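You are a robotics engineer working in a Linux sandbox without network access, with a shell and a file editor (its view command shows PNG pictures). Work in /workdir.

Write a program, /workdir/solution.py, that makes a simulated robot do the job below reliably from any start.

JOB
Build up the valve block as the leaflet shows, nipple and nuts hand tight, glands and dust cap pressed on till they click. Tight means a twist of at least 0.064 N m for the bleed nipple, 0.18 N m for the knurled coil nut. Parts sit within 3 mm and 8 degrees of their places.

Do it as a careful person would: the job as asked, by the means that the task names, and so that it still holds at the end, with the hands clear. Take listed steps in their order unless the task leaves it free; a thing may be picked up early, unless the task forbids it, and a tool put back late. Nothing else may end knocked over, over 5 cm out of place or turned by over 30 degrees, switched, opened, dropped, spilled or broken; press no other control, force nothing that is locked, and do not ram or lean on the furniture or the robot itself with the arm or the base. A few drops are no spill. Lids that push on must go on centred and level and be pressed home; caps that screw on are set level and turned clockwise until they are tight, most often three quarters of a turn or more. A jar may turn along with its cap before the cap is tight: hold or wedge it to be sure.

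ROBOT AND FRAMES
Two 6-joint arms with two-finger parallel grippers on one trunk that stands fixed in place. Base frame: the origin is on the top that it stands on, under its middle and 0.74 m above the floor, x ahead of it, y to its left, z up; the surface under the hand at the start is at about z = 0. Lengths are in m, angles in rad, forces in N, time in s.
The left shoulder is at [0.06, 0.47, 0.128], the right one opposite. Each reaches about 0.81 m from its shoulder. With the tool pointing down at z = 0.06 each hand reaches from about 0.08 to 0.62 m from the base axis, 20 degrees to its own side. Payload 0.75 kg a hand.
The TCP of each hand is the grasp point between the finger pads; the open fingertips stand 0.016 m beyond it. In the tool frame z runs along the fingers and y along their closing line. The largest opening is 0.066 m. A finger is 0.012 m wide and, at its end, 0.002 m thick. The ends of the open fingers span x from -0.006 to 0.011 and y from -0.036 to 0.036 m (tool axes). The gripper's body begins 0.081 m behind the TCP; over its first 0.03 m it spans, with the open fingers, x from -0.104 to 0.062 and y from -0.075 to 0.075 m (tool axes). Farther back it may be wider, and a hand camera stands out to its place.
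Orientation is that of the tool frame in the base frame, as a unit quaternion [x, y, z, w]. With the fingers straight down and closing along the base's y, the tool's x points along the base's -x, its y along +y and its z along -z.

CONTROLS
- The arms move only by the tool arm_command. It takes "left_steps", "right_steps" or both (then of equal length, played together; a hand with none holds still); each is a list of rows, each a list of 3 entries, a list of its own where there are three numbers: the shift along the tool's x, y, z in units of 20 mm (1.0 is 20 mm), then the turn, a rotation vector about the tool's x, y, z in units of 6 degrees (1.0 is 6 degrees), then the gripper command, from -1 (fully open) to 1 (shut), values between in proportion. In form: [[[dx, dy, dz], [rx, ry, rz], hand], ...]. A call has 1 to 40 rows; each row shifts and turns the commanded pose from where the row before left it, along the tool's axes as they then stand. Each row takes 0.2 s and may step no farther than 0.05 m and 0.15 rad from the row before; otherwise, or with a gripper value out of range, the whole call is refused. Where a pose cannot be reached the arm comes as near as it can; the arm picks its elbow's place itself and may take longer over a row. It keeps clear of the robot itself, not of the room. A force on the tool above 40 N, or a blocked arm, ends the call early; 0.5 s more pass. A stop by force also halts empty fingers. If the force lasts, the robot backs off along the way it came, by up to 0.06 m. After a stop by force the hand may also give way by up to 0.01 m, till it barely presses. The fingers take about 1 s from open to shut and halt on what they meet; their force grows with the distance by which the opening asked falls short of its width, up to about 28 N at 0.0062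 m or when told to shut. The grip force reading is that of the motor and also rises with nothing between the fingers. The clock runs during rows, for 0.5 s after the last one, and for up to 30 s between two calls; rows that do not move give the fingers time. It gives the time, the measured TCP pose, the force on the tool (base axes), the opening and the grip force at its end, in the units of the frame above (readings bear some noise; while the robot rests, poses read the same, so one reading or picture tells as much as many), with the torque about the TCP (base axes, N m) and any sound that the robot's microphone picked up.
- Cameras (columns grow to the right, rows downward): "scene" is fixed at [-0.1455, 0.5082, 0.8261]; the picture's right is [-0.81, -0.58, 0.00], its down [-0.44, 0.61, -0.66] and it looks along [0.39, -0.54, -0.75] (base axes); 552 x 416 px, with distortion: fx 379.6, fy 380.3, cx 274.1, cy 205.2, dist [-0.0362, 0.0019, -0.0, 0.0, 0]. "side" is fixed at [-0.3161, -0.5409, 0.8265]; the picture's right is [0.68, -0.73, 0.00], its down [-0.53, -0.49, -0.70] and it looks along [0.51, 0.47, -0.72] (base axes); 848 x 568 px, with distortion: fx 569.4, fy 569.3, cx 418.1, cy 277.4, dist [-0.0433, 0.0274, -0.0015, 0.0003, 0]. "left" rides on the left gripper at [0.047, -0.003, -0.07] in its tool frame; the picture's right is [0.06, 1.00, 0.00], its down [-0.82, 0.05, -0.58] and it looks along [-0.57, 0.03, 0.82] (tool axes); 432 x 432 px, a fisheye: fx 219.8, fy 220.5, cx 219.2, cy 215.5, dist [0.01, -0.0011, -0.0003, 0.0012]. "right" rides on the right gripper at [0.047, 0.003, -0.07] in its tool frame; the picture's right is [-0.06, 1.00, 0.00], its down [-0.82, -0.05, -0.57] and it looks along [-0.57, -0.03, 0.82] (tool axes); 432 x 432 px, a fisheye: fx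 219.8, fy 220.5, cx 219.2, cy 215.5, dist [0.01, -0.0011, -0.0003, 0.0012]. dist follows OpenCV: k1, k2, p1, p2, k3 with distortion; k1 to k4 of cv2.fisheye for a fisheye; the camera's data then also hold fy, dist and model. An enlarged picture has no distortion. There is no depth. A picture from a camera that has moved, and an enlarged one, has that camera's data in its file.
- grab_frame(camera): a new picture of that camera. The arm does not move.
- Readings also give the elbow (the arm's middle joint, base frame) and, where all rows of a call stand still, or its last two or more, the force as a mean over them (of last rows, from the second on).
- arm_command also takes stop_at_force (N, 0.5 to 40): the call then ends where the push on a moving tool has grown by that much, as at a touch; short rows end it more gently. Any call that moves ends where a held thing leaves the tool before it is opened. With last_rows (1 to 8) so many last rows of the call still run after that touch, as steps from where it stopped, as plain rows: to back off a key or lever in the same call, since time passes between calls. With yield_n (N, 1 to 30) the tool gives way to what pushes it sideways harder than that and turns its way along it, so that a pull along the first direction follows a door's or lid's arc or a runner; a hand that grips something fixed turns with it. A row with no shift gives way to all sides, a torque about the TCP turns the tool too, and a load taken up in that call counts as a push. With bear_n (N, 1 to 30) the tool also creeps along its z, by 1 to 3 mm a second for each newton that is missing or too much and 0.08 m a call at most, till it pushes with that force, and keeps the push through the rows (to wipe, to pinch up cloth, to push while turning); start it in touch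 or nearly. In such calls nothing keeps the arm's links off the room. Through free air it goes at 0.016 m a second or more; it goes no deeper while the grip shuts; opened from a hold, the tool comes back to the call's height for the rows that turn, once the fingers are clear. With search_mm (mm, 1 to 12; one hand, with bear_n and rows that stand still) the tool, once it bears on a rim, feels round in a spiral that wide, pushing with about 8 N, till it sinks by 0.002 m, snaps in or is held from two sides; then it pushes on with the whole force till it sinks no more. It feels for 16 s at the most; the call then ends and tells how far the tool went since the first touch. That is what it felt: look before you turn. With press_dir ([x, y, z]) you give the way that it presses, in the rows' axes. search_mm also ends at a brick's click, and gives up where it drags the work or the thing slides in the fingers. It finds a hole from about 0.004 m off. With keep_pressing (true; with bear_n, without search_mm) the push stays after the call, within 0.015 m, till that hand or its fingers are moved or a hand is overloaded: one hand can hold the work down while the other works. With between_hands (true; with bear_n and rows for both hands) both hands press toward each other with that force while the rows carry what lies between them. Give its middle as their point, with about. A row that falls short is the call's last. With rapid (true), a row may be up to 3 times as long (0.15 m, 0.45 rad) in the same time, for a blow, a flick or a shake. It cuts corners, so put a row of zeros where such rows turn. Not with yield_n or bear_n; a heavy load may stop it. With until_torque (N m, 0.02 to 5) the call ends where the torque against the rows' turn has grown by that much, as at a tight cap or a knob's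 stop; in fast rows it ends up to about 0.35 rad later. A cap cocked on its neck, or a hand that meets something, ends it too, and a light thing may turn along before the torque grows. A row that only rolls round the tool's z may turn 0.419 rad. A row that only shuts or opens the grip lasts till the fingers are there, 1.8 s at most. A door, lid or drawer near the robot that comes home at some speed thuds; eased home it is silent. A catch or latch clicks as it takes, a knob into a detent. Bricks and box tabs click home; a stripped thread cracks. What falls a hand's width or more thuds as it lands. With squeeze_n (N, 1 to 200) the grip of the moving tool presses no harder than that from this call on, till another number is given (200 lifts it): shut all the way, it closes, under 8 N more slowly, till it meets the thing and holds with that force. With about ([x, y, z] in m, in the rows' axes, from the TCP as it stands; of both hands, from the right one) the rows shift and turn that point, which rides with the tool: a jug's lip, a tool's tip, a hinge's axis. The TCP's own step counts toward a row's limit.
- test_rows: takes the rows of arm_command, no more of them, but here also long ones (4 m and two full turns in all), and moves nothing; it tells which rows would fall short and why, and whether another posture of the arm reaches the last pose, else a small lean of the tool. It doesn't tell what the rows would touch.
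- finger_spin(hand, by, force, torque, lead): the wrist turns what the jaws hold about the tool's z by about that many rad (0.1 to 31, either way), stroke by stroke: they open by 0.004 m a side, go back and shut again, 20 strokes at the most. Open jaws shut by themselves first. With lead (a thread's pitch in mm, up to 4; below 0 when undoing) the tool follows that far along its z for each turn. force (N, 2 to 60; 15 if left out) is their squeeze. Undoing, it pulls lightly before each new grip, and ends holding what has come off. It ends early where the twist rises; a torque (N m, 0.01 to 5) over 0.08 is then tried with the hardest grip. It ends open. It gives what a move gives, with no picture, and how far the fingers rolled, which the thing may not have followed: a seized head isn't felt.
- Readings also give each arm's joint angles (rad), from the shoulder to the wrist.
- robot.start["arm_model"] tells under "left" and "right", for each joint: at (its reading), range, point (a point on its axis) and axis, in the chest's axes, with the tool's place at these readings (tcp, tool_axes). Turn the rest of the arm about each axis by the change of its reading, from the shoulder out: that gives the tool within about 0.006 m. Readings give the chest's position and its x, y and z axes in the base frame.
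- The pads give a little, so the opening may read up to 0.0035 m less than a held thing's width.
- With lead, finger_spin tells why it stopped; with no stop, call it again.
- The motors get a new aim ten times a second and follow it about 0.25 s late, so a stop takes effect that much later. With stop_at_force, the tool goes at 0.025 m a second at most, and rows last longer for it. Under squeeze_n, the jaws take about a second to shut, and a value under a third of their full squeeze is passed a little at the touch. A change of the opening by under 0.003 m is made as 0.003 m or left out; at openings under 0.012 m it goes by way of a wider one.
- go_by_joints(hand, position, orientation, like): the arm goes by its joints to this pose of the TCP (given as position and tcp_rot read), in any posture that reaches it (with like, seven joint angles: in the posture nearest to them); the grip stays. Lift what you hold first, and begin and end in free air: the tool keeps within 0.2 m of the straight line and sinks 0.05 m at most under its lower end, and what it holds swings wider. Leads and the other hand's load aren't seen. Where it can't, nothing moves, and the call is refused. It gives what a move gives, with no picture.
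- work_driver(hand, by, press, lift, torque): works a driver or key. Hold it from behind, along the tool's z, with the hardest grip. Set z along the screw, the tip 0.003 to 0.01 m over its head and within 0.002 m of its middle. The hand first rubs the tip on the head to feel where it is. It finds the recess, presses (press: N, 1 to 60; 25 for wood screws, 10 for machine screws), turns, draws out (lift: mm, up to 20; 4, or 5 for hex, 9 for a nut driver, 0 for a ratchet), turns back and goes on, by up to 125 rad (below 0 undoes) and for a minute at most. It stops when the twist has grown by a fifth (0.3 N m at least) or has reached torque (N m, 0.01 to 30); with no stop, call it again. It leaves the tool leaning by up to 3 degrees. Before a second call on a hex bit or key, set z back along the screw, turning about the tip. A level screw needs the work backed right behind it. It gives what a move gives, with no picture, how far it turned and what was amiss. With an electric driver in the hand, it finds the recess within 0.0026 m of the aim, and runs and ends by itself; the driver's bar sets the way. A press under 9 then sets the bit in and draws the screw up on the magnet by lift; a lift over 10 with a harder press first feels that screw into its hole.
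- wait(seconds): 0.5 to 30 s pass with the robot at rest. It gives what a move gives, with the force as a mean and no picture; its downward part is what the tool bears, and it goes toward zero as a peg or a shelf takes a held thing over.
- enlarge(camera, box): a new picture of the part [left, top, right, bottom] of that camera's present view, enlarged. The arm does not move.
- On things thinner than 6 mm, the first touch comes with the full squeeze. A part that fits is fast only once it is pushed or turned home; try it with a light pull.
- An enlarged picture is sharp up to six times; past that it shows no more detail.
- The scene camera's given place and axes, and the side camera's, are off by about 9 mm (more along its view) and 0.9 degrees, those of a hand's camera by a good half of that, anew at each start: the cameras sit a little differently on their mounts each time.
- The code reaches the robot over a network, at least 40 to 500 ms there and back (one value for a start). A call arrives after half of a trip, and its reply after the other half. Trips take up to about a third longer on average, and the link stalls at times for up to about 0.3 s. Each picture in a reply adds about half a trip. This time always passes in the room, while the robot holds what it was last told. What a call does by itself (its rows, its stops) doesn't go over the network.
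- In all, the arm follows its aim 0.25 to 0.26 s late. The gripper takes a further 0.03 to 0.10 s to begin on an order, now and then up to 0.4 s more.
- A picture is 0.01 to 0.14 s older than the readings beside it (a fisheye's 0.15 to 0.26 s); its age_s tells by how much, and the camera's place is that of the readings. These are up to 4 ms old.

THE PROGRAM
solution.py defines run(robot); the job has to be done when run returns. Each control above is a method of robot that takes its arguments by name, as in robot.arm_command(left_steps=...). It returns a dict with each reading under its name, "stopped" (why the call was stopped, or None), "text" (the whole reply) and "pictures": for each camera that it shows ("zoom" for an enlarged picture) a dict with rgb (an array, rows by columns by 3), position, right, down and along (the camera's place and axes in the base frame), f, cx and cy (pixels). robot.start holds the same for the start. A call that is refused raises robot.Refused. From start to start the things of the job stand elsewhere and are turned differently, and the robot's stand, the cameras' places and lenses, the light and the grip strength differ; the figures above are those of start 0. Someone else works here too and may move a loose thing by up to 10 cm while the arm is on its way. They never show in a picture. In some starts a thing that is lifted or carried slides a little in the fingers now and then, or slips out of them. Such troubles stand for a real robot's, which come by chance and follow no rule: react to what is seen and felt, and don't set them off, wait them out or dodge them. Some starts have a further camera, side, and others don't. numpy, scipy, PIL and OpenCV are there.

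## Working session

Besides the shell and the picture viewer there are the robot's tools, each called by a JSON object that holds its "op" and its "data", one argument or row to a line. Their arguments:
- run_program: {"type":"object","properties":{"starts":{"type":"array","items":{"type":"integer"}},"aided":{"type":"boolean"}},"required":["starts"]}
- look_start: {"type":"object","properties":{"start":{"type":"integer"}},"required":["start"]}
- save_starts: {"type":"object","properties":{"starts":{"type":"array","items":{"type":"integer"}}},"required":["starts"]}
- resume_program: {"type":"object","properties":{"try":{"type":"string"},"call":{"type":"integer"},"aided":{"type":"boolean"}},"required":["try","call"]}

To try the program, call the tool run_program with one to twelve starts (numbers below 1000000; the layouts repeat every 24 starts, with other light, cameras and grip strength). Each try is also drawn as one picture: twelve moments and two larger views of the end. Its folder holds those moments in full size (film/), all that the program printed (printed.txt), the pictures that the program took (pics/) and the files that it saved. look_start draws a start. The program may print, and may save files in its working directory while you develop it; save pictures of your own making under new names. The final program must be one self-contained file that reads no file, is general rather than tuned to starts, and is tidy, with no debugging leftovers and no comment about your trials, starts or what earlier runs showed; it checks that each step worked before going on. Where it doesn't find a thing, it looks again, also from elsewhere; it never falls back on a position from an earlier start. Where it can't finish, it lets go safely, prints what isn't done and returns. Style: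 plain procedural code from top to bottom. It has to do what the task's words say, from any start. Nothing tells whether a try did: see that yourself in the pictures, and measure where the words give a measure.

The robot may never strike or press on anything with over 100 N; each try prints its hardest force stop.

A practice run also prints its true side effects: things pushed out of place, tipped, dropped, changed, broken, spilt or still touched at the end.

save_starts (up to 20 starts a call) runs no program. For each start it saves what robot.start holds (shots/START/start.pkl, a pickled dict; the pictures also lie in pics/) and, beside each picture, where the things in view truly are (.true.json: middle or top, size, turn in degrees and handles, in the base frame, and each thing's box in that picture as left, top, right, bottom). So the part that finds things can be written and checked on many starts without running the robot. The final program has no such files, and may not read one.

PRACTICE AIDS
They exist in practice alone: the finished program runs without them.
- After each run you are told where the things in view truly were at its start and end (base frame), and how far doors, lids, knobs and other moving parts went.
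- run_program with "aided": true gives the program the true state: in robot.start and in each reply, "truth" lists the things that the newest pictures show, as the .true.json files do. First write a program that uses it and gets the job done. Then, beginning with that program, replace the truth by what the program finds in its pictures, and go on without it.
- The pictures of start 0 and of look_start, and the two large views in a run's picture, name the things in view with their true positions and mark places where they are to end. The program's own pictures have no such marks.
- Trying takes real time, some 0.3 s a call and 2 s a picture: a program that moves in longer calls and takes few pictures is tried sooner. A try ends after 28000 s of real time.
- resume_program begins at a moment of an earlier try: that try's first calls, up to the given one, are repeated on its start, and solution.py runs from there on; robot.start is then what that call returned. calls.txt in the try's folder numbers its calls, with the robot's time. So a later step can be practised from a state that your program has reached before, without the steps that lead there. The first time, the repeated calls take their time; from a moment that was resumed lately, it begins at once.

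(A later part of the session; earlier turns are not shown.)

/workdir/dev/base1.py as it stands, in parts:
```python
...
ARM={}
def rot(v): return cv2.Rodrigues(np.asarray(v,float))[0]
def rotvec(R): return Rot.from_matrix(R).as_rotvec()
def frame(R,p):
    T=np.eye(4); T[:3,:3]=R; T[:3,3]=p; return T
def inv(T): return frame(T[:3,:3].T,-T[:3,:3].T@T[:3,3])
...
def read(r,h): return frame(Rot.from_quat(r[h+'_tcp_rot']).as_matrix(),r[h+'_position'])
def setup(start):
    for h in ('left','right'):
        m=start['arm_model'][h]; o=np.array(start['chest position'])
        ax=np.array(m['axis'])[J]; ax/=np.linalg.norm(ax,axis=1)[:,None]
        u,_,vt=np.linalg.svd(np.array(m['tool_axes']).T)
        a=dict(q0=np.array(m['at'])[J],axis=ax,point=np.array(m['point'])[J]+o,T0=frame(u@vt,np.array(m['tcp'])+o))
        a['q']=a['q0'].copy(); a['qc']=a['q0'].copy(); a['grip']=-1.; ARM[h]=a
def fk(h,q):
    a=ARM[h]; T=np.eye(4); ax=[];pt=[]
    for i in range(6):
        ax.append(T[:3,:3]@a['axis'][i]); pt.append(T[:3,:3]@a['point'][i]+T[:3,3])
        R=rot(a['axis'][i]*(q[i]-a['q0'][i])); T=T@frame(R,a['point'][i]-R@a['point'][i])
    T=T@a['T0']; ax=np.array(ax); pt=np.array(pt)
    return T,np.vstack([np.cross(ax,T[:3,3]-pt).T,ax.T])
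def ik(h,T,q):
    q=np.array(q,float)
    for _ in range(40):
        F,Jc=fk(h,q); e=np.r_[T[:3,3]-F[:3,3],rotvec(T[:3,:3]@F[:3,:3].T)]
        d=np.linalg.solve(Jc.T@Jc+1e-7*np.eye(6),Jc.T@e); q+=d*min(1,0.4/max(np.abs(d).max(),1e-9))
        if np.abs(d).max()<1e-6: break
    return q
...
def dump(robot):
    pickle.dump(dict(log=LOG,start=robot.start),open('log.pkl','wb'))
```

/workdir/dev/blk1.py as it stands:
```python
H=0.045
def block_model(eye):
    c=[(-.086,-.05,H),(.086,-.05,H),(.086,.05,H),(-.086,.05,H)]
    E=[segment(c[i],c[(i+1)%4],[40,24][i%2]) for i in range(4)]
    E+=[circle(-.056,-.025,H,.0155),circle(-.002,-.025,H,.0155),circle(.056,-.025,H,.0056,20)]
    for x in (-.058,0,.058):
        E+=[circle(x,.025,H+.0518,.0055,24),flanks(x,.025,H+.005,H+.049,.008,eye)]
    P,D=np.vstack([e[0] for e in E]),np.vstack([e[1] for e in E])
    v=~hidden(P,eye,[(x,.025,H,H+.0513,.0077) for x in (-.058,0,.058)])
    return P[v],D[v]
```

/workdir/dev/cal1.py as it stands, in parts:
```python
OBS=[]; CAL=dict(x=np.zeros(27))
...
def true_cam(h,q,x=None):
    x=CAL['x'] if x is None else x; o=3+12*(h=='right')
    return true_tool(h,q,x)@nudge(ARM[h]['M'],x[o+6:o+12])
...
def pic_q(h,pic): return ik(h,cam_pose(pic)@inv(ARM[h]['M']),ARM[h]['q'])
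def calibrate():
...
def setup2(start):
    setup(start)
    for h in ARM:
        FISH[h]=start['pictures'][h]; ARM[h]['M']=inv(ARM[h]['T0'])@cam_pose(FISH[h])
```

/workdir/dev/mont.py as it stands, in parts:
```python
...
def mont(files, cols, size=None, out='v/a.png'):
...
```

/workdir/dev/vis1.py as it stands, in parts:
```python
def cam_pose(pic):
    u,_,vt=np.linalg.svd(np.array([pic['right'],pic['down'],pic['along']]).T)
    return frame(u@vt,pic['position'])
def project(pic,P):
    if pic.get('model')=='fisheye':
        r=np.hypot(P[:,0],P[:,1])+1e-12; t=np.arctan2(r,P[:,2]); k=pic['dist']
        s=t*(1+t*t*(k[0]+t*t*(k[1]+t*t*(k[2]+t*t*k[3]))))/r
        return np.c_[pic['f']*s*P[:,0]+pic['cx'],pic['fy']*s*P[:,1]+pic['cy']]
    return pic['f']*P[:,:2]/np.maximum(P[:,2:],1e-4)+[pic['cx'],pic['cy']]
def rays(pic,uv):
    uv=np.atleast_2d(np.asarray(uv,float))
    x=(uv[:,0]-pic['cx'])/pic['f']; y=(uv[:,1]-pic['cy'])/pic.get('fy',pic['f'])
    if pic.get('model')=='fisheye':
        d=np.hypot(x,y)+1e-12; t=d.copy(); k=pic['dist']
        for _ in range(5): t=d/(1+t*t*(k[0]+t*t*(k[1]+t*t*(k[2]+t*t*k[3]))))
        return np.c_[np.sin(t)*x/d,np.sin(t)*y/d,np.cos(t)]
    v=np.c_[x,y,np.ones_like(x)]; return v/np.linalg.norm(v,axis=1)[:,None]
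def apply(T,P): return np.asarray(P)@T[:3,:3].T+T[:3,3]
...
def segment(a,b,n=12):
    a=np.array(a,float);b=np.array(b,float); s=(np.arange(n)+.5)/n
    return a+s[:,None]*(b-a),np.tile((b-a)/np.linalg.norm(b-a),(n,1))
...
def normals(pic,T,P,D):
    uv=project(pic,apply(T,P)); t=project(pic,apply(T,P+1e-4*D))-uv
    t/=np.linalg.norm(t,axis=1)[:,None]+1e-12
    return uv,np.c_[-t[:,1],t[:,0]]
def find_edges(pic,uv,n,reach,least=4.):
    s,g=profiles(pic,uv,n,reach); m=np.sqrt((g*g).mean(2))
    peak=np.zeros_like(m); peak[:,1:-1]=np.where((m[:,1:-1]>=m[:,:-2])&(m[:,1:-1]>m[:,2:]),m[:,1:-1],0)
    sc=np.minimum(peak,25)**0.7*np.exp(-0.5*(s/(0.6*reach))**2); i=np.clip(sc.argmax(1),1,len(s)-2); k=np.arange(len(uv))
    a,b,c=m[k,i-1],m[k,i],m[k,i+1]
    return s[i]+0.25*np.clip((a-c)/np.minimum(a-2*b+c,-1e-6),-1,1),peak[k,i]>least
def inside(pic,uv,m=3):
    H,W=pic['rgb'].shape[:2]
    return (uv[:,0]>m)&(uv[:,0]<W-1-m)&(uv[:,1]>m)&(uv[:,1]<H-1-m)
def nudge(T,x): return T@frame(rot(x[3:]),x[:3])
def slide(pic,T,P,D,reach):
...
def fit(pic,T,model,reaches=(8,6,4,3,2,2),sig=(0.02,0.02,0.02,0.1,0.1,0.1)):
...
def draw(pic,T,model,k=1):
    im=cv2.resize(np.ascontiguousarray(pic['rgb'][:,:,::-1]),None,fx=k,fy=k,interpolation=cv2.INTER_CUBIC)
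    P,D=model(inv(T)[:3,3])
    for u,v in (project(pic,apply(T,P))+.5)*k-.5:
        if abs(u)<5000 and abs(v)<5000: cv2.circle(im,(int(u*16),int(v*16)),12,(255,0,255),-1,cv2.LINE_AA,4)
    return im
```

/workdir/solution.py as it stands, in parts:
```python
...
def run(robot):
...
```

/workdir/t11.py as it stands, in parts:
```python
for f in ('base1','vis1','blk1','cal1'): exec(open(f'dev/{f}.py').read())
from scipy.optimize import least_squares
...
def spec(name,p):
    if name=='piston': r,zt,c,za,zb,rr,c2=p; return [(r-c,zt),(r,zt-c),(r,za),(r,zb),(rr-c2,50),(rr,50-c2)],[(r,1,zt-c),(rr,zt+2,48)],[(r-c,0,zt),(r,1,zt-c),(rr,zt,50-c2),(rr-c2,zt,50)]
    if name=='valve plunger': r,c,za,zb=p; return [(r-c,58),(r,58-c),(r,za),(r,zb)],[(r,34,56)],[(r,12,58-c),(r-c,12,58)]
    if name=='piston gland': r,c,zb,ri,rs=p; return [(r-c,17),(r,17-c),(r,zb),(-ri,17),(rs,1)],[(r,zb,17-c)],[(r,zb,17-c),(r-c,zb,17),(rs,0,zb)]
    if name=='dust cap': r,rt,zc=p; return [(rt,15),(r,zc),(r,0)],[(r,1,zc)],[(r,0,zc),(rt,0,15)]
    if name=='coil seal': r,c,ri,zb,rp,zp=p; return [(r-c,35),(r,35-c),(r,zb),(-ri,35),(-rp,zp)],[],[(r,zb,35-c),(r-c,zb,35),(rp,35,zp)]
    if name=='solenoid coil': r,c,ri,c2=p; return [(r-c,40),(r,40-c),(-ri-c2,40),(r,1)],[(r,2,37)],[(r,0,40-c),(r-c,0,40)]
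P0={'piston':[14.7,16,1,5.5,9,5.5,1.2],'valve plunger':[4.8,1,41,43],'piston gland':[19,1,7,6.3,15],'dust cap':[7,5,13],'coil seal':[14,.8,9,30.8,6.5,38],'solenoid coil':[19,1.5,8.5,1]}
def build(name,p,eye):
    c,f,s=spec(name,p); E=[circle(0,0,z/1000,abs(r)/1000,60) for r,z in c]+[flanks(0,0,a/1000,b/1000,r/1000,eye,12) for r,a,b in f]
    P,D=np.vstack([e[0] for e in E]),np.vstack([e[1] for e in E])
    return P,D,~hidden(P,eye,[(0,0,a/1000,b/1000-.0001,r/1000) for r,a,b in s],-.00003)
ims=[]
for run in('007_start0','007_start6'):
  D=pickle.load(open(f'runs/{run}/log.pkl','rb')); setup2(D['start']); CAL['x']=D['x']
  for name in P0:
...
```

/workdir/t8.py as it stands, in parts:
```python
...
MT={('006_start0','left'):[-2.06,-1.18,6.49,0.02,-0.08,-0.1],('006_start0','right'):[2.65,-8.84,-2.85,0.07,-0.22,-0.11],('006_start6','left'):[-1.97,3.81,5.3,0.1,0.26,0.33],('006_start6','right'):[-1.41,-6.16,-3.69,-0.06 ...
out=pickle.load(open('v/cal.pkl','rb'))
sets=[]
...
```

View /workdir/v/a.png

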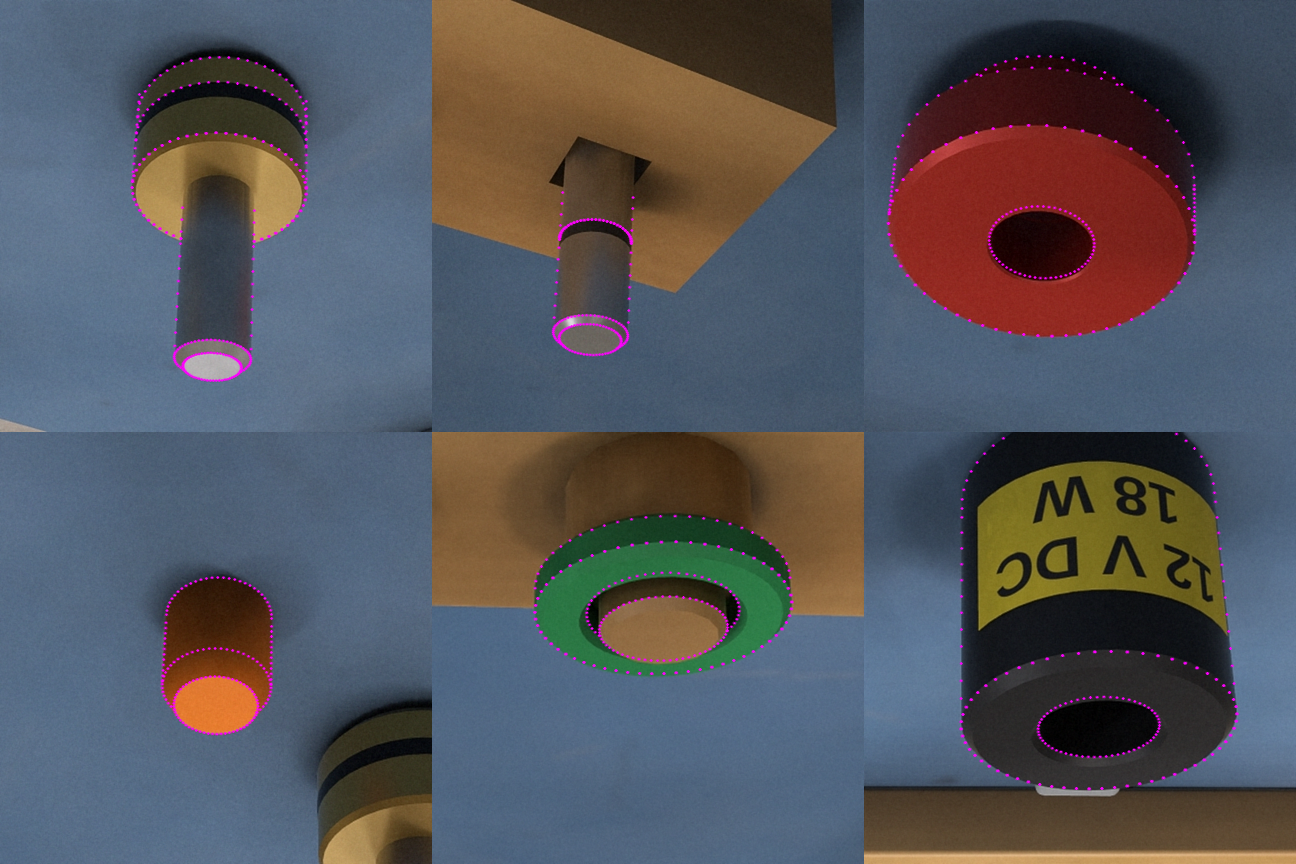

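```bash
cd /workdir; cat >> t11.py <<'EOF'
EOF
sed -i 's/^    ims.append(draw(L\[2\]/    TOPS.extend((run,l["h"],pic_q(l["h"],l["pic"]),apply(l["T"],[0,0,l["truth"]["foot_top_z"][1]]),np.r_[l["truth"]["centre"][:2],l["truth"]["foot_top_z"][1]],name) for l in L)\n&/; s/^ims=\[\]/ims=[];TOPS=[]/' t11.py; echo "pickle.dump(TOPS,open('v/tops.pkl','wb'))" >> t11.py; python3 t11.py >/dev/null
cat > t12.py <<'EOF'
for f in ('base1','vis1','blk1','cal1'): exec(open(f'dev/{f}.py').read())
from scipy.optimize import least_squares
np.set_printoptions(precision=2,suppress=True,linewidth=200)
TOPS=pickle.load(open('v/tops.pkl','rb')); old=pickle.load(open('v/cal.pkl','rb'))
for run,h in(('007_start0','left'),('007_start6','right')):
  D=pickle.load(open(f'runs/{run}/log.pkl','rb')); setup2(D['start']); obs=D['obs']
  obs2=[(h,ik(h,l['C']@inv(ARM[h]['M']),l['q']),l['T']) for l in old[run.replace('007','006')][2] if l['h']==h]
  tops=[t for t in TOPS if t[0]==run]
  for variant in ('base','H','H+scale','H+sag','H+scale+sag'):
    def cam(x,q):
        Jc=fk(h,q)[1]; dq=x[3:9]+np.r_[0,x[17]*(Jc[2,1]+.47),x[18]*(Jc[2,2]+.3),0,x[19]*Jc[2,4],0]
        return fk(h,q+dq)[0]@nudge(ARM[h]['M'],x[9:15])
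    def parts(x):
        B=frame(rot([0,0,x[2]]),[x[0],x[1],x[15]]); c=frame(np.eye(3),[0,0,.06]); a=[];b=[]
        for _,q,T in obs+obs2:
            T=T@c; T[:3,3]*=1+x[16]; E=inv(B@c)@cam(x,q)@T; a.append(np.r_[E[:3,3]*1000,np.degrees(rotvec(E[:3,:3]))])
        for _,_,q,pc,P,name in tops:
            v=apply(inv(cam(x,q)),P); b.append((v-pc/np.linalg.norm(pc)*np.linalg.norm(v))*1000)
        return np.array(a),np.array(b)
    sig=np.r_[1,1,10,[.03,.03,.03,.06,.03,.04],[.006]*3,[.008]*3,.01 if 'H' in variant else 1e-7,.02 if 'scale' in variant else 1e-7,[.2 if 'sag' in variant else 1e-7]*3]
    def f(x): a,b=parts(x); return np.r_[(a/[.3,.3,.3,.15,.15,.1]).ravel(),b.ravel()/.5,x/sig]
    x=least_squares(f,np.r_[D['x'][:3],np.zeros(17)],x_scale=np.minimum(sig,.01),max_nfev=15).x; a,b=parts(x)
    print(run,variant,'cost %.0f'%(f(x)**2).sum(),a.std(0),b.std(0),'blk',x[:2]*1000,np.degrees(x[2]).round(2),'off',np.degrees(x[3:9]),'mt',(ARM[h]['M'][:3,:3]@x[9:12])*1000,'dH %.2f sc %.4f'%(x[15]*1000,x[16]),x[17:])
EOF
python3 t12.py
```

```text
007_start0 base cost 329 [0.35 0.36 0.3  0.12 0.08 0.05] [1.2  1.08 0.21] blk [176.88 -17.66] -89.96 off [-1.18 -0.17  0.69  3.54 -0.9   1.27] mt [-2.91 -1.71  3.35] dH 0.00 sc 0.0000 [-0.  0.  0.]
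007_start0 H cost 200 [0.3  0.31 0.4  0.12 0.08 0.04] [0.89 0.64 0.14] blk [176.21 -16.8 ] -89.92 off [-1.16 -0.59  0.75  3.57 -0.68  1.35] mt [-2.78 -1.89  2.01] dH 4.81 sc -0.0000 [-0.  0.  0.]
007_start0 H+scale cost 194 [0.3  0.29 0.4  0.12 0.08 0.04] [0.89 0.61 0.14] blk [176.19 -16.63] -89.93 off [-1.16 -0.61  0.73  3.57 -0.64  1.35] mt [-2.86 -1.88  2.55] dH 5.46 sc -0.0048 [-0.  0.  0.]
007_start0 H+sag cost 147 [0.22 0.26 0.28 0.13 0.1  0.04] [0.76 0.56 0.13] blk [176.14 -16.83] -89.89 off [-1.14 -0.6   0.71  3.57 -0.65  1.39] mt [-2.66 -1.84  1.31] dH 5.72 sc -0.0000 [-0.    0.04 -0.01]
007_start0 H+scale+sag cost 144 [0.23 0.24 0.28 0.13 0.1  0.04] [0.76 0.54 0.13] blk [176.11 -16.68] -89.89 off [-1.14 -0.62  0.7   3.57 -0.62  1.39] mt [-2.72 -1.84  1.79] dH 6.12 sc -0.0036 [-0.    0.04 -0.01]
007_start6 base cost 396 [0.34 0.26 0.52 0.14 0.1  0.07] [2.03 1.54 0.3 ] blk [180.55 -14.89] -90.57 off [-0.96  0.75 -0.23  0.39  0.26  1.07] mt [ 7.46 -1.11 -2.85] dH 0.00 sc 0.0000 [-0. -0. -0.]
007_start6 H cost 245 [0.24 0.18 0.39 0.14 0.11 0.07] [1.84 1.45 0.3 ] blk [178.65 -15.92] -90.54 off [-0.82  0.25 -0.17  0.46  0.57  1.19] mt [ 7.57 -1.01 -4.24] dH 5.45 sc 0.0000 [-0. -0.  0.]
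007_start6 H+scale cost 244 [0.25 0.18 0.39 0.14 0.11 0.07] [1.84 1.45 0.3 ] blk [178.65 -15.91] -90.54 off [-0.82  0.25 -0.16  0.46  0.56  1.19] mt [ 7.58 -1.01 -4.35] dH 5.38 sc 0.0007 [-0. -0.  0.]
007_start6 H+sag cost 242 [0.23 0.19 0.4  0.14 0.11 0.07] [1.84 1.41 0.3 ] blk [178.65 -15.9 ] -90.53 off [-0.82  0.25 -0.12  0.45  0.52  1.18] mt [ 7.57 -0.98 -4.38] dH 5.32 sc 0.0000 [-0.   -0.01  0.02]
007_start6 H+scale+sag cost 242 [0.23 0.19 0.4  0.14 0.11 0.07] [1.84 1.41 0.3 ] blk [178.66 -15.89] -90.53 off [-0.82  0.25 -0.11  0.45  0.52  1.18] mt [ 7.59 -0.98 -4.48] dH 5.29 sc 0.0005 [-0.   -0.01  0.02]
```

```bash
cd /workdir; sed -i 's/^H=0.045/H=0.05/' dev/blk1.py; cat > t13.py <<'EOF'
src=open('t11.py').read()
exec(src[:src.index('P0=')]); exec(src[src.index('def build'):src.index('ims=[]')])
P0={'piston':[14.5,18,1,6,9.5,5.5,1.3],'valve plunger':[4.9,.9,42.3,44],'piston gland':[19,1,8,6.3,14.7],'dust cap':[7,5.3,12],'coil seal':[14,.8,9.2,31,6.8,37],'solenoid coil':[19,1.5,8.3,1.2]}
ims=[]
for run in('007_start0','007_start6'):
  D=pickle.load(open(f'runs/{run}/log.pkl','rb')); setup2(D['start']); CAL['x']=D['x']
  OBS[:]=[(h,q,T@frame(np.eye(3),[0,0,-.005])) for h,q,T in D['obs']]; print(calibrate(),CAL['x'].round(4)[CAL['x'].round(5)!=0].tolist())
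  for name in P0:
    L=[l for l in D['log'] if l['kind']=='pic' and l['tag']==name]
    if not L: continue
    p=np.array(P0[name],float)
    def model(eye): P,Dd,v=build(name,p,eye); return P[v],Dd[v]
    for l in L:
        h=l['h']; ARM[h]['q']=l['q']; l['C']=true_cam(h,pic_q(h,l['pic'])); T=inv(l['C'])@frame(np.eye(3),np.r_[l['truth']['centre'][:2],0])
        for _ in range(2):
            T1,sc=slide(l['pic'],T,*model(inv(T)[:3,3]),60); W=l['C']@T1; e=l['C'][:3,3]; m=apply(W,[0,0,l['truth']['centre'][2]]); m=e+(m-e)*(l['truth']['centre'][2]-e[2])/(m[2]-e[2])
            T=inv(l['C'])@frame(np.eye(3),[m[0],m[1],0])
        l['T'],f=fit(l['pic'],T,model,(5,4,3),sig=(.01,.01,.0001,1e-4,1e-4,1e-4))
    for reach in (4,3,3,2,2):
        obs=[]
        for l in L:
            eye=inv(l['T'])[:3,3]; P,Dd,v=build(name,p,eye); uv,n=normals(l['pic'],l['T'],P,Dd); d,ok=find_edges(l['pic'],uv,n,reach); obs.append((eye,ok&v&inside(l['pic'],uv),uv+d[:,None]*n,n))
        k=len(p); p0=p.copy()
        def f(x):
            o=[(x[:k]-p0)*2]
            for i,(l,(eye,ok,m,n)) in enumerate(zip(L,obs)):
                T=l['T']@frame(np.eye(3),x[k+3*i:k+3*i+3]/1000); e=((project(l['pic'],apply(T,build(name,x[:k],eye)[0]))-m)*n).sum(1)[ok]; o+=[np.sign(e)*np.sqrt(np.log1p((e/.8)**2)),[(l['C']@T)[2,3]*5000]]
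            return np.concatenate(o)
        r=least_squares(f,np.r_[p,np.zeros(3*len(L))]); p=r.x[:k]
        for i,l in enumerate(L): l['T']=l['T']@frame(np.eye(3),r.x[k+3*i:k+3*i+3]/1000)
    print(name,p,np.median(np.abs(r.fun)).round(2),*[((l['C']@l['T'])[:3,3]-np.r_[l['truth']['centre'][:2],0])*1000 for l in L])
    ims.append(draw(L[2]['pic'],L[2]['T'],model))
mont(ims,3)
EOF
python3 t13.py
```

```text
0.5692722331563872 [0.1669, -0.0209, -1.5927, 0.0001, -0.0022, 0.0024, 0.062, -0.0096, 0.0208, -0.0022, 0.0015, 0.0023, -0.0011, -0.0012, -0.0016]
piston [14.85 17.65  0.75  6.61  9.56  6.06  1.44] 0.27 [-4.01 -4.34  0.14] [-4.02 -4.81 -0.07] [-5.02 -4.13 -0.12]
valve plunger [ 5.14  0.86 41.92 43.87] 0.22 [-0.83 -7.33 -0.13] [-1.46 -7.51 -0.05] [-0.91 -8.26  0.34]
piston gland [19.04  0.86  7.88  6.46 14.32] 0.41 [-1.67 -5.41  0.07] [-1.65 -5.94  0.04] [-2.1  -6.31 -0.17]
dust cap [ 7.25  5.55 11.89] 0.16 [-2.15 -3.71  0.06] [-2.33 -4.16  0.1 ] [-2.92 -2.89  0.  ]
0.9676695290720028 [0.1717, -0.0145, -1.5637, 0.0001, 0.0035, -0.0017, 0.0086, 0.0101, 0.0192, -0.0015, -0.0044, -0.0075, -0.0047, -0.0042, -0.0019]
coil seal [13.99  1.02  9.15 30.97  6.97 36.01] 0.2 [-2.36  1.85 -0.29] [-2.8   1.94 -0.07] [-2.69  2.7   0.67]
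solenoid coil [19.11  1.53  8.31  1.21] 0.21 [-6.96  2.01 -0.05] [-7.53  2.57 -0.14] [-6.75  3.13  0.44]
```

View /workdir/v/a.png

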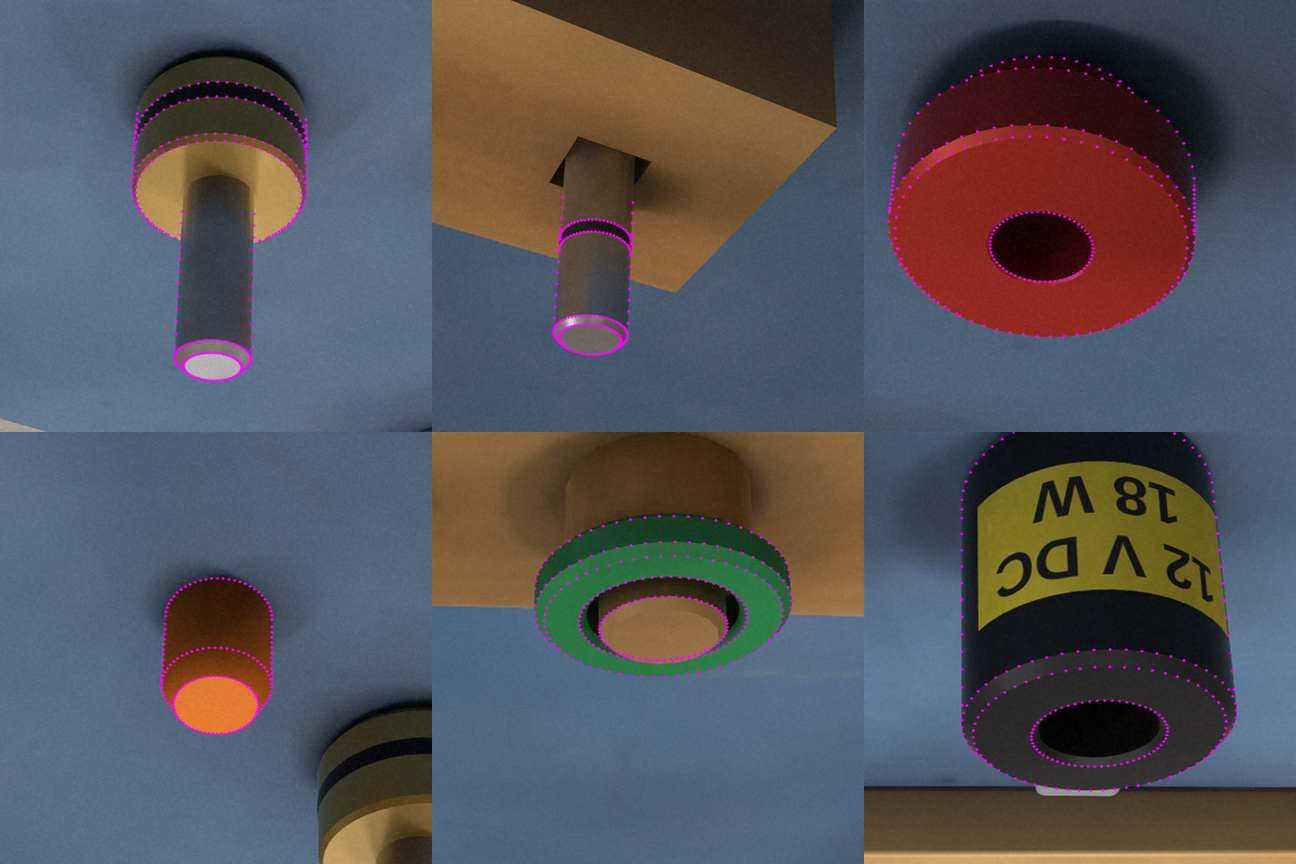

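```bash
cd /workdir
cat > t14.py <<'EOF'
exec(open('dev/base1.py').read())
np.set_printoptions(precision=1,suppress=True,linewidth=200)
def best_q(h,r):
    q=qj=np.array(r[h+'_joint angles'])[J]; T=read(r,h)
    for _ in range(2):
        F,Jc=fk(h,q); e=np.r_[(T[:3,3]-F[:3,3])/.00006,rotvec(T[:3,:3]@F[:3,:3].T)/.0008,(qj-q)/.0004]
        A=np.vstack([Jc[:3]/.00006,Jc[3:]/.0008,np.eye(6)/.0004]); q=q+np.linalg.lstsq(A,e,rcond=None)[0]
    return q
for run in ('007_start2','007_start4'):
    D=pickle.load(open(f'runs/{run}/log.pkl','rb')); setup(D['start']); h='right'
    L=[l for l in D['log'] if l['kind']=='move']
    for l in L: l['q']=best_q(h,l['r'])
    R=[l for l in L if l['tag']=='ramp']; q0=R[0]['qs'][-1]
    if run.endswith('2'):
      for j in (0,1,2,4):
        print('J',j+1,'cmd',' '.join('%.0f'%((l['qs'][-1]-q0)[j]*1000) for l in R[4:56]))
        print('     q ',' '.join('%.1f'%((l['q']-q0)[j]*1000) for l in R[4:56]))
    E=np.array([l['qs'][-1]-l['q'] for l in R])*1000; print('max',E.max(0),'min',E.min(0))
    Jc=fk(h,q0)[1]
    for tag in ('dgA','dgB','dgC','dgD'):
        E=np.array([l['qs'][-1]-l['q'] for l in L if l['tag']==tag])*1000; print(tag,E.mean(0),E.std(0),'mm',(E@Jc[:3].T).std(0))
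    for tag in ('slide1','slide4','slide10'):
        E=np.array([l['q']-l['q1'] for l in L if l['tag']==tag])*1000; print(tag,'up',E[::2].mean(0),E[::2].std(0),'dn',E[1::2].mean(0),E[1::2].std(0))
print(Jc[:3]*1000)
EOF
python3 t14.py
```

```text
J 1 cmd 2 3 4 4 5 5 6 7 7 8 8 9 10 9 8 8 7 7 6 5 5 4 4 3 2 2 1 1 0 -1 -1 -2 -2 -3 -4 -4 -5 -5 -6 -7 -7 -8 -8 -9 -10 -9 -8 -8 -7 -7 -6 -5
     q  1.2 1.2 1.2 1.3 1.1 1.6 4.7 4.7 6.1 5.9 5.9 6.2 9.6 9.6 8.8 8.7 8.6 8.6 7.6 6.8 6.3 6.5 5.5 5.2 4.7 4.2 4.1 3.9 3.1 2.9 -0.1 -0.4 -1.1 -1.2 -0.5 -3.8 -3.9 -3.6 -5.2 -5.2 -4.7 -4.8 -4.9 -6.9 -7.9 -7.8 -7.8 -7.7 -7.8 -7.5 -5.7 -5.6
J 2 cmd 6 8 9 11 12 14 15 17 18 20 21 23 24 23 21 20 18 17 15 14 12 11 9 8 6 5 3 2 0 -2 -3 -5 -6 -8 -9 -11 -12 -14 -15 -17 -18 -20 -21 -23 -24 -23 -21 -20 -18 -17 -15 -14
     q  5.9 6.1 11.1 12.3 12.6 12.3 18.5 18.5 18.9 24.4 25.1 25.4 26.4 26.7 27.1 27.2 27.3 27.6 27.9 27.7 27.7 27.2 27.0 27.0 27.2 26.9 25.8 25.3 25.2 24.8 24.7 24.4 23.9 23.6 22.5 20.5 20.5 16.9 15.4 14.9 12.6 11.6 7.8 7.8 7.2 6.6 6.1 5.9 4.9 4.6 4.6 4.6
J 3 cmd 6 8 9 10 12 14 15 16 18 20 21 22 24 22 21 20 18 16 15 14 12 10 9 8 6 4 3 2 0 -2 -3 -4 -6 -8 -9 -10 -12 -14 -15 -16 -18 -20 -21 -22 -24 -22 -21 -20 -18 -16 -15 -14
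     q  22.7 22.8 22.5 20.9 21.0 22.9 22.7 22.9 26.2 26.7 26.6 30.0 32.1 32.3 31.7 31.6 31.4 30.6 30.5 30.1 27.7 26.5 25.9 19.3 17.5 17.3 17.8 13.2 9.2 8.8 8.5 6.9 6.8 6.4 6.2 3.5 2.0 1.2 0.1 -2.8 -2.9 -8.4 -10.6 -11.1 -11.7 -11.7 -11.9 -11.9 -10.5 -8.9 -8.9 -8.9
J 5 cmd 4 5 6 7 8 9 10 11 12 13 14 15 16 15 14 13 12 11 10 9 8 7 6 5 4 3 2 1 0 -1 -2 -3 -4 -5 -6 -7 -8 -9 -10 -11 -12 -13 -14 -15 -16 -15 -14 -13 -12 -11 -10 -9
     q  -1.0 -1.1 8.0 9.8 9.7 6.3 9.8 9.9 9.2 14.6 14.9 12.8 11.3 11.5 12.7 14.6 14.4 11.1 10.6 10.5 10.6 5.4 5.1 7.6 5.7 5.5 3.8 4.1 6.0 5.7 5.4 2.9 -4.3 -4.3 -4.3 -4.7 -4.1 -6.4 -7.9 -7.8 -9.6 -9.9 -15.4 -15.6 -15.4 -15.0 -14.9 -15.1 -15.5 -11.2 -10.4 -10.3
max [ 3.8  4.  -2.9  2.6  6.9  8.9] min [ -3.5 -32.5 -26.2  -5.7  -7.4  -8.2]
dgA [ -1.4 -18.7  -8.6   0.1  -0.   -1.7] [0.7 4.2 2.3 0.7 2.8 1.7] mm [0.4 0.3 1.5]
dgB [ -0.9 -15.4 -10.3  -0.2   2.1   0.6] [1.2 1.  2.1 1.1 1.4 2.7] mm [0.6 0.5 0.7]
dgC [ -1.7 -15.6 -12.   -0.    3.3  -1. ] [1.4 1.4 2.4 0.9 2.3 1.6] mm [0.6 0.5 1. ]
dgD [ -0.9 -17.8  -6.9  -0.8   1.1  -0.2] [1.  1.6 4.7 0.9 3.8 2.4] mm [0.5 0.4 2. ]
slide1 up [ 4.4 12.8 17.7  0.2 -2.9  3.7] [1.8 1.1 1.1 1.  1.6 2. ] dn [-0.3 19.5  7.9 -0.1 -3.1  0.9] [2.4 1.1 1.5 2.  0.6 1.3]
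slide4 up [ 2.9 16.5 11.9  2.3  1.4  1.6] [1.8 0.1 1.1 1.9 0.8 0.9] dn [ 2.1 18.2  3.6 -1.3 -1.1  2.9] [1.1 1.9 3.1 1.5 2.  0.9]
slide10 up [ 2.7 17.7 11.8  1.   3.5  1.9] [1.6 1.  0.8 1.4 0.6 4.2] dn [ 1.8 16.4  3.3  0.7 -4.8  1.3] [0.5 2.6 2.1 1.3 3.6 1.1]
max [ 2.7 -0.2 -1.9  4.9  7.5  3. ] min [ -5.1 -33.5 -18.8  -6.5  -7.7  -8.4]
dgA [ -0.9 -17.9 -11.9  -0.3   1.5  -1.2] [0.7 3.9 2.8 0.9 0.9 1.3] mm [0.4 0.6 1.6]
dgB [ -1.3 -16.1  -9.   -0.2   2.8   1.4] [0.6 1.6 2.  1.7 1.4 2.5] mm [0.4 0.5 1.1]
dgC [ -1.7 -16.4 -12.2  -0.7   1.7  -0.4] [0.6 1.2 1.3 0.9 1.5 1.7] mm [0.3 0.3 0.6]
dgD [ -2.5 -16.4 -10.5  -0.1   3.1  -1.1] [0.6 1.6 1.2 0.9 1.3 2.3] mm [0.3 0.3 0.6]
slide1 up [ 3.6 16.6 10.1 -1.8 -0.3  3.5] [1.  0.7 2.3 1.4 1.3 1.7] dn [ 1.3 16.8  9.7 -2.6 -3.5  2.7] [0.9 2.8 5.6 1.7 3.1 3.5]
slide4 up [ 3.  16.5 11.5 -0.5  2.1  4.8] [0.9 1.2 2.6 2.7 1.4 2.2] dn [ 3.3 19.6  3.6 -2.3 -1.5  1.2] [0.8 1.8 2.1 0.9 3.  0.8]
slide10 up [ 2.8 17.1 14.1  1.   1.2  6.3] [1.7 0.3 2.  1.2 0.5 1.8] dn [ 2.6 16.8  4.3 -1.8 -5.8 -1.1] [1.2 1.9 1.3 1.  3.  2.1]
[[-440.     9.   -64.8 -190.6  -56.7   -0.1]
 [ 130.    30.6 -219.3   56.4 -191.5   -0.1]
 [   0.  -458.8 -298.6    0.1    0.     0. ]]
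```

```bash
cd /workdir
cat > t8.py <<'EOF'
for f in ('base1','vis1','blk1','cal1'): exec(open(f'dev/{f}.py').read())
from scipy.optimize import least_squares
from dev.mont import mont
np.set_printoptions(precision=2,suppress=True,linewidth=200)
def fingers(s,w):
    s=s/1000
    A=np.array([s[0],s[1],s[2]]);B=np.array([s[3],s[1],s[2]]);C=np.array([s[4],s[5],-.02]);A2=np.array([s[6],s[7],s[2]]);E=np.array([s[8],s[9],-.01])
    o=[]
    for k in(-1,1):
        f=lambda p:(p+[0,w/2,0])*[1,k,1]
        o+=[segment(f(A+(B-A)*.12),f(A+(B-A)*.88),8),segment(f(B+(C-B)*.05),f(C),20),segment(f(A2+(E-A2)*.05),f(E),20),segment(f(A+(A2-A)*.3),f(A+(A2-A)*.7),2)]
    return np.vstack([e[0] for e in o]),np.vstack([e[1] for e in o])
ims=[]
for run,h in(('007_start0','left'),('007_start6','right')):
  D=pickle.load(open(f'runs/{run}/log.pkl','rb')); setup2(D['start']); CAL['x']=D['x']
  OBS[:]=[(h,q,T@frame(np.eye(3),[0,0,-.005])) for h,q,T in D['obs']]; calibrate(); o=3+12*(h=='right'); M=nudge(ARM[h]['M'],CAL['x'][o+6:o+12])
  L=[l for l in D['log'] if l['kind']=='pic' and l['tag']=='fing']; print([l['r'][h+'_opening'] for l in L])
  s=np.array([8.5,0,16,-.5,-14,3.6,8.5,1.6,15,13.])
  for reach in (20,14,10,6,4,3,2):
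    obs=[]
    for l in L:
        P,D=fingers(s,l['r'][h+'_opening']); uv,n=normals(l['pic'],inv(M),P,D); d,ok=find_edges(l['pic'],uv,n,reach,8); ok&=inside(l['pic'],uv); obs.append((l,ok,uv+d[:,None]*n,n))
    s0=s.copy()
    f=lambda s:np.r_[np.concatenate([((project(l['pic'],apply(inv(M),fingers(s,l['r'][h+'_opening'])[0]))-m)*n).sum(1)[ok] for l,ok,m,n in obs]),(s-s0)*.3,(s[0]-s[6])*10]
    r=least_squares(f,s,loss='cauchy',f_scale=reach*.2); s=r.x
  print(run,h,s,np.median(np.abs(r.fun)))
  for l in (L[0],L[-3]): ims.append(draw(l['pic'],inv(M),lambda e:fingers(s,l['r'][h+'_opening'])))
mont(ims,4,360)
EOF
python3 t8.py
```

```text
[0.0661, 0.0461, 0.0259, 0.013, 0.013, 0.004, 0.004]
007_start0 left [  7.89   0.19  16.89  -1.85 -14.65   3.61   7.88   1.93  12.91  14.32] 0.36922133370810306
[0.0661, 0.0459, 0.026, 0.0129, 0.0129, 0.0039, 0.0039]
007_start6 right [  9.26  -0.19  14.53  -0.67 -12.6    3.14   9.23   1.49  13.91  12.76] 0.24866555144222285
```

View /workdir/v/a.png

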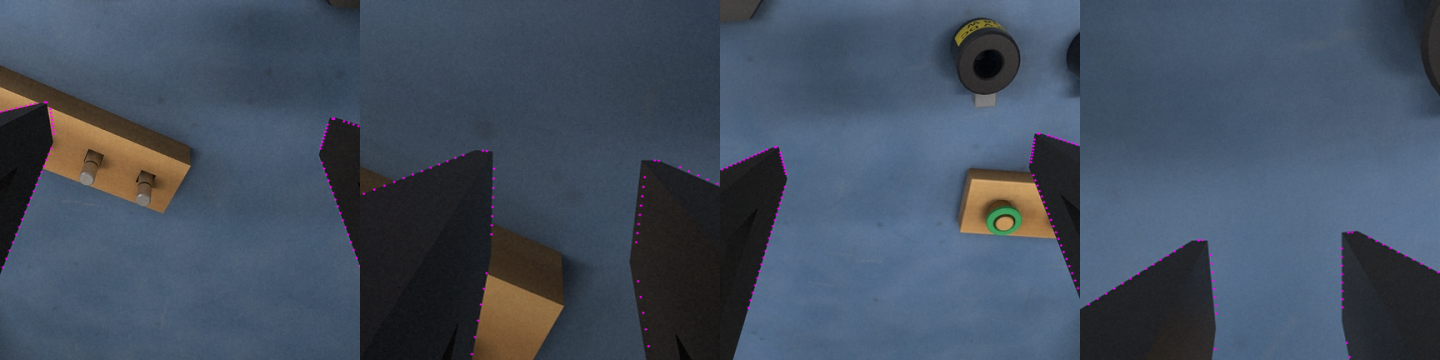

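```bash
cd /workdir
cat > t15.py <<'EOF'
exec(open('t14.py').read().split('for run in')[0]); exec(open('dev/vis1.py').read())
np.set_printoptions(precision=3,suppress=True,linewidth=200)
X=[];
for run in ('007_start0','007_start6'):
    D=pickle.load(open(f'runs/{run}/log.pkl','rb')); setup(D['start']); prev=None
    for l in D['log']:
        if l['kind']=='move':
            h=l['h']; q=best_q(h,l['r']); d=l['qs'][-1]-l['qs'][max(0,len(l['qs'])-5)]
            X.append((q-l['qs'][-1],np.sign(d)*(np.abs(d)>.02),-fk(h,q)[1][2]))
for j in (1,2,4):
    A=np.array([[1,x[2][j],x[1][j]] for x in X if x[1][j]]); b=np.array([x[0][j] for x in X if x[1][j]]); c=np.linalg.lstsq(A,b,rcond=None)[0]; print('J',j+1,len(b),c*1000,(A@c-b).std()*1000,A[:,1].min(),A[:,1].max())
for run in ('007_start2','007_start4'):
    D=pickle.load(open(f'runs/{run}/log.pkl','rb')); setup(D['start']); h='right'
    L=[l for l in D['log'] if l['kind']=='move' and l['tag']=='ramp']
    E=np.array([l['qs'][-1]-best_q(h,l['r']) for l in L]); W=np.array([np.r_[l['r'][h+'_force'],l['r'][h+'_wrist_torque']] for l in L])
    tau=W@fk(h,L[0]['q'])[1]
    A=np.c_[E,np.ones(len(E))]; c=np.linalg.lstsq(A,tau,rcond=None)[0]; print(c.T.round(1),(A@c-tau).std(0))
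    c=np.linalg.lstsq(A,W[:,:3],rcond=None)[0]; print(c.T.round(0))
def cam(f):
    import json; c=json.load(open(f)); return c
import json
def tri(obs):
    A=0;b=0
    for f,uv in obs:
        c=cam(f); C=cam_pose(c); d=C[:3,:3]@rays(c,uv)[0]; M=np.eye(3)-np.outer(d,d); A=A+M; b=b+M@C[:3,3]
    return np.linalg.solve(A,b)
p='runs/001_start0/pics/'
print('leaf TL',tri([(p+'000_side.json',[463,83]),(p+'000_scene.json',[123,128])]),'TR',tri([(p+'000_side.json',[641,168]),(p+'000_scene.json',[247,65])]),'BL',tri([(p+'000_side.json',[411,214]),(p+'000_scene.json',[183,231])]),'BR',tri([(p+'000_side.json',[565,315]),(p+'000_scene.json',[286,157])]))
print('pole joint',tri([(p+'000_side.json',[93,93]),(p+'000_scene.json',[530,96])]),'foot',tri([(p+'000_side.json',[306,328]),(p+'000_scene.json',[349,256])]))
EOF
python3 t15.py
```

```text
J 2 36 [  69.938 -367.212  -64.132] 254.98677113078622 0.13812358067470304 0.5141877805257636
J 3 37 [-869.519 3886.29  -137.423] 639.4057371025294 0.21366818278112173 0.36263717923911626
J 5 40 [ -48.62  -189.607   26.788] 187.9651532613988 -0.08271628900553646 0.0693588610947376
[[ -31.8   -2.9   22.1  -80.    29.5   15.2    0.2]
 [ -48.4  -31.3  -96.1   -7.9  -66.7   -2.5   -1.3]
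 [-105.2   70.6 -167.9  -59.4 -198.8  -21.8   -0.8]
 [ -40.7    0.6   10.8  -33.     9.7    5.2    0.1]
 [ -51.5   67.6  -79.9  -40.  -119.    -9.2    0. ]
 [  -7.2    0.4    0.2   -2.8   -0.3   -0.2    0. ]] [0.205 0.303 0.719 0.105 0.366 0.022]
[[ 170. -100.   73.  238.  115.   -5.   -0.]
 [ 268. -356.  420.  160.  617.   99.   -0.]
 [ 144.   34.  245.   39.  194.   31.    3.]]
[[  23.     5.2  -13.6   -7.7   -9.1  -26.9   -0.1]
 [-128.   -19.8  -85.    15.6  -59.    -1.5   -1.1]
 [-395.7   90.8 -146.6   45.3 -154.3   63.9   -0.3]
 [  13.7    4.6   -8.6   -3.9  -12.7  -22.7   -0. ]
 [-211.1   74.1  -81.2   32.3  -94.4   55.9    0.2]
 [  -1.9    0.8    0.3   -3.7   -1.2   -2.9    0. ]] [0.231 0.389 0.759 0.1   0.351 0.019]
[[ 328. -134.  126.  -13.  151.   -7.   -0.]
 [1278. -408.  325. -133.  433. -258.   -2.]
 [ 462.   -5.  178.  -28.  146.    3.    2.]]
leaf TL [0.549 0.131 0.279] TR [ 0.513 -0.277  0.277] BL [0.409 0.145 0.013] BR [ 0.371 -0.273  0.012]
pole joint [-0.163  0.003  0.571] foot [-0.     0.003  0.087]
```

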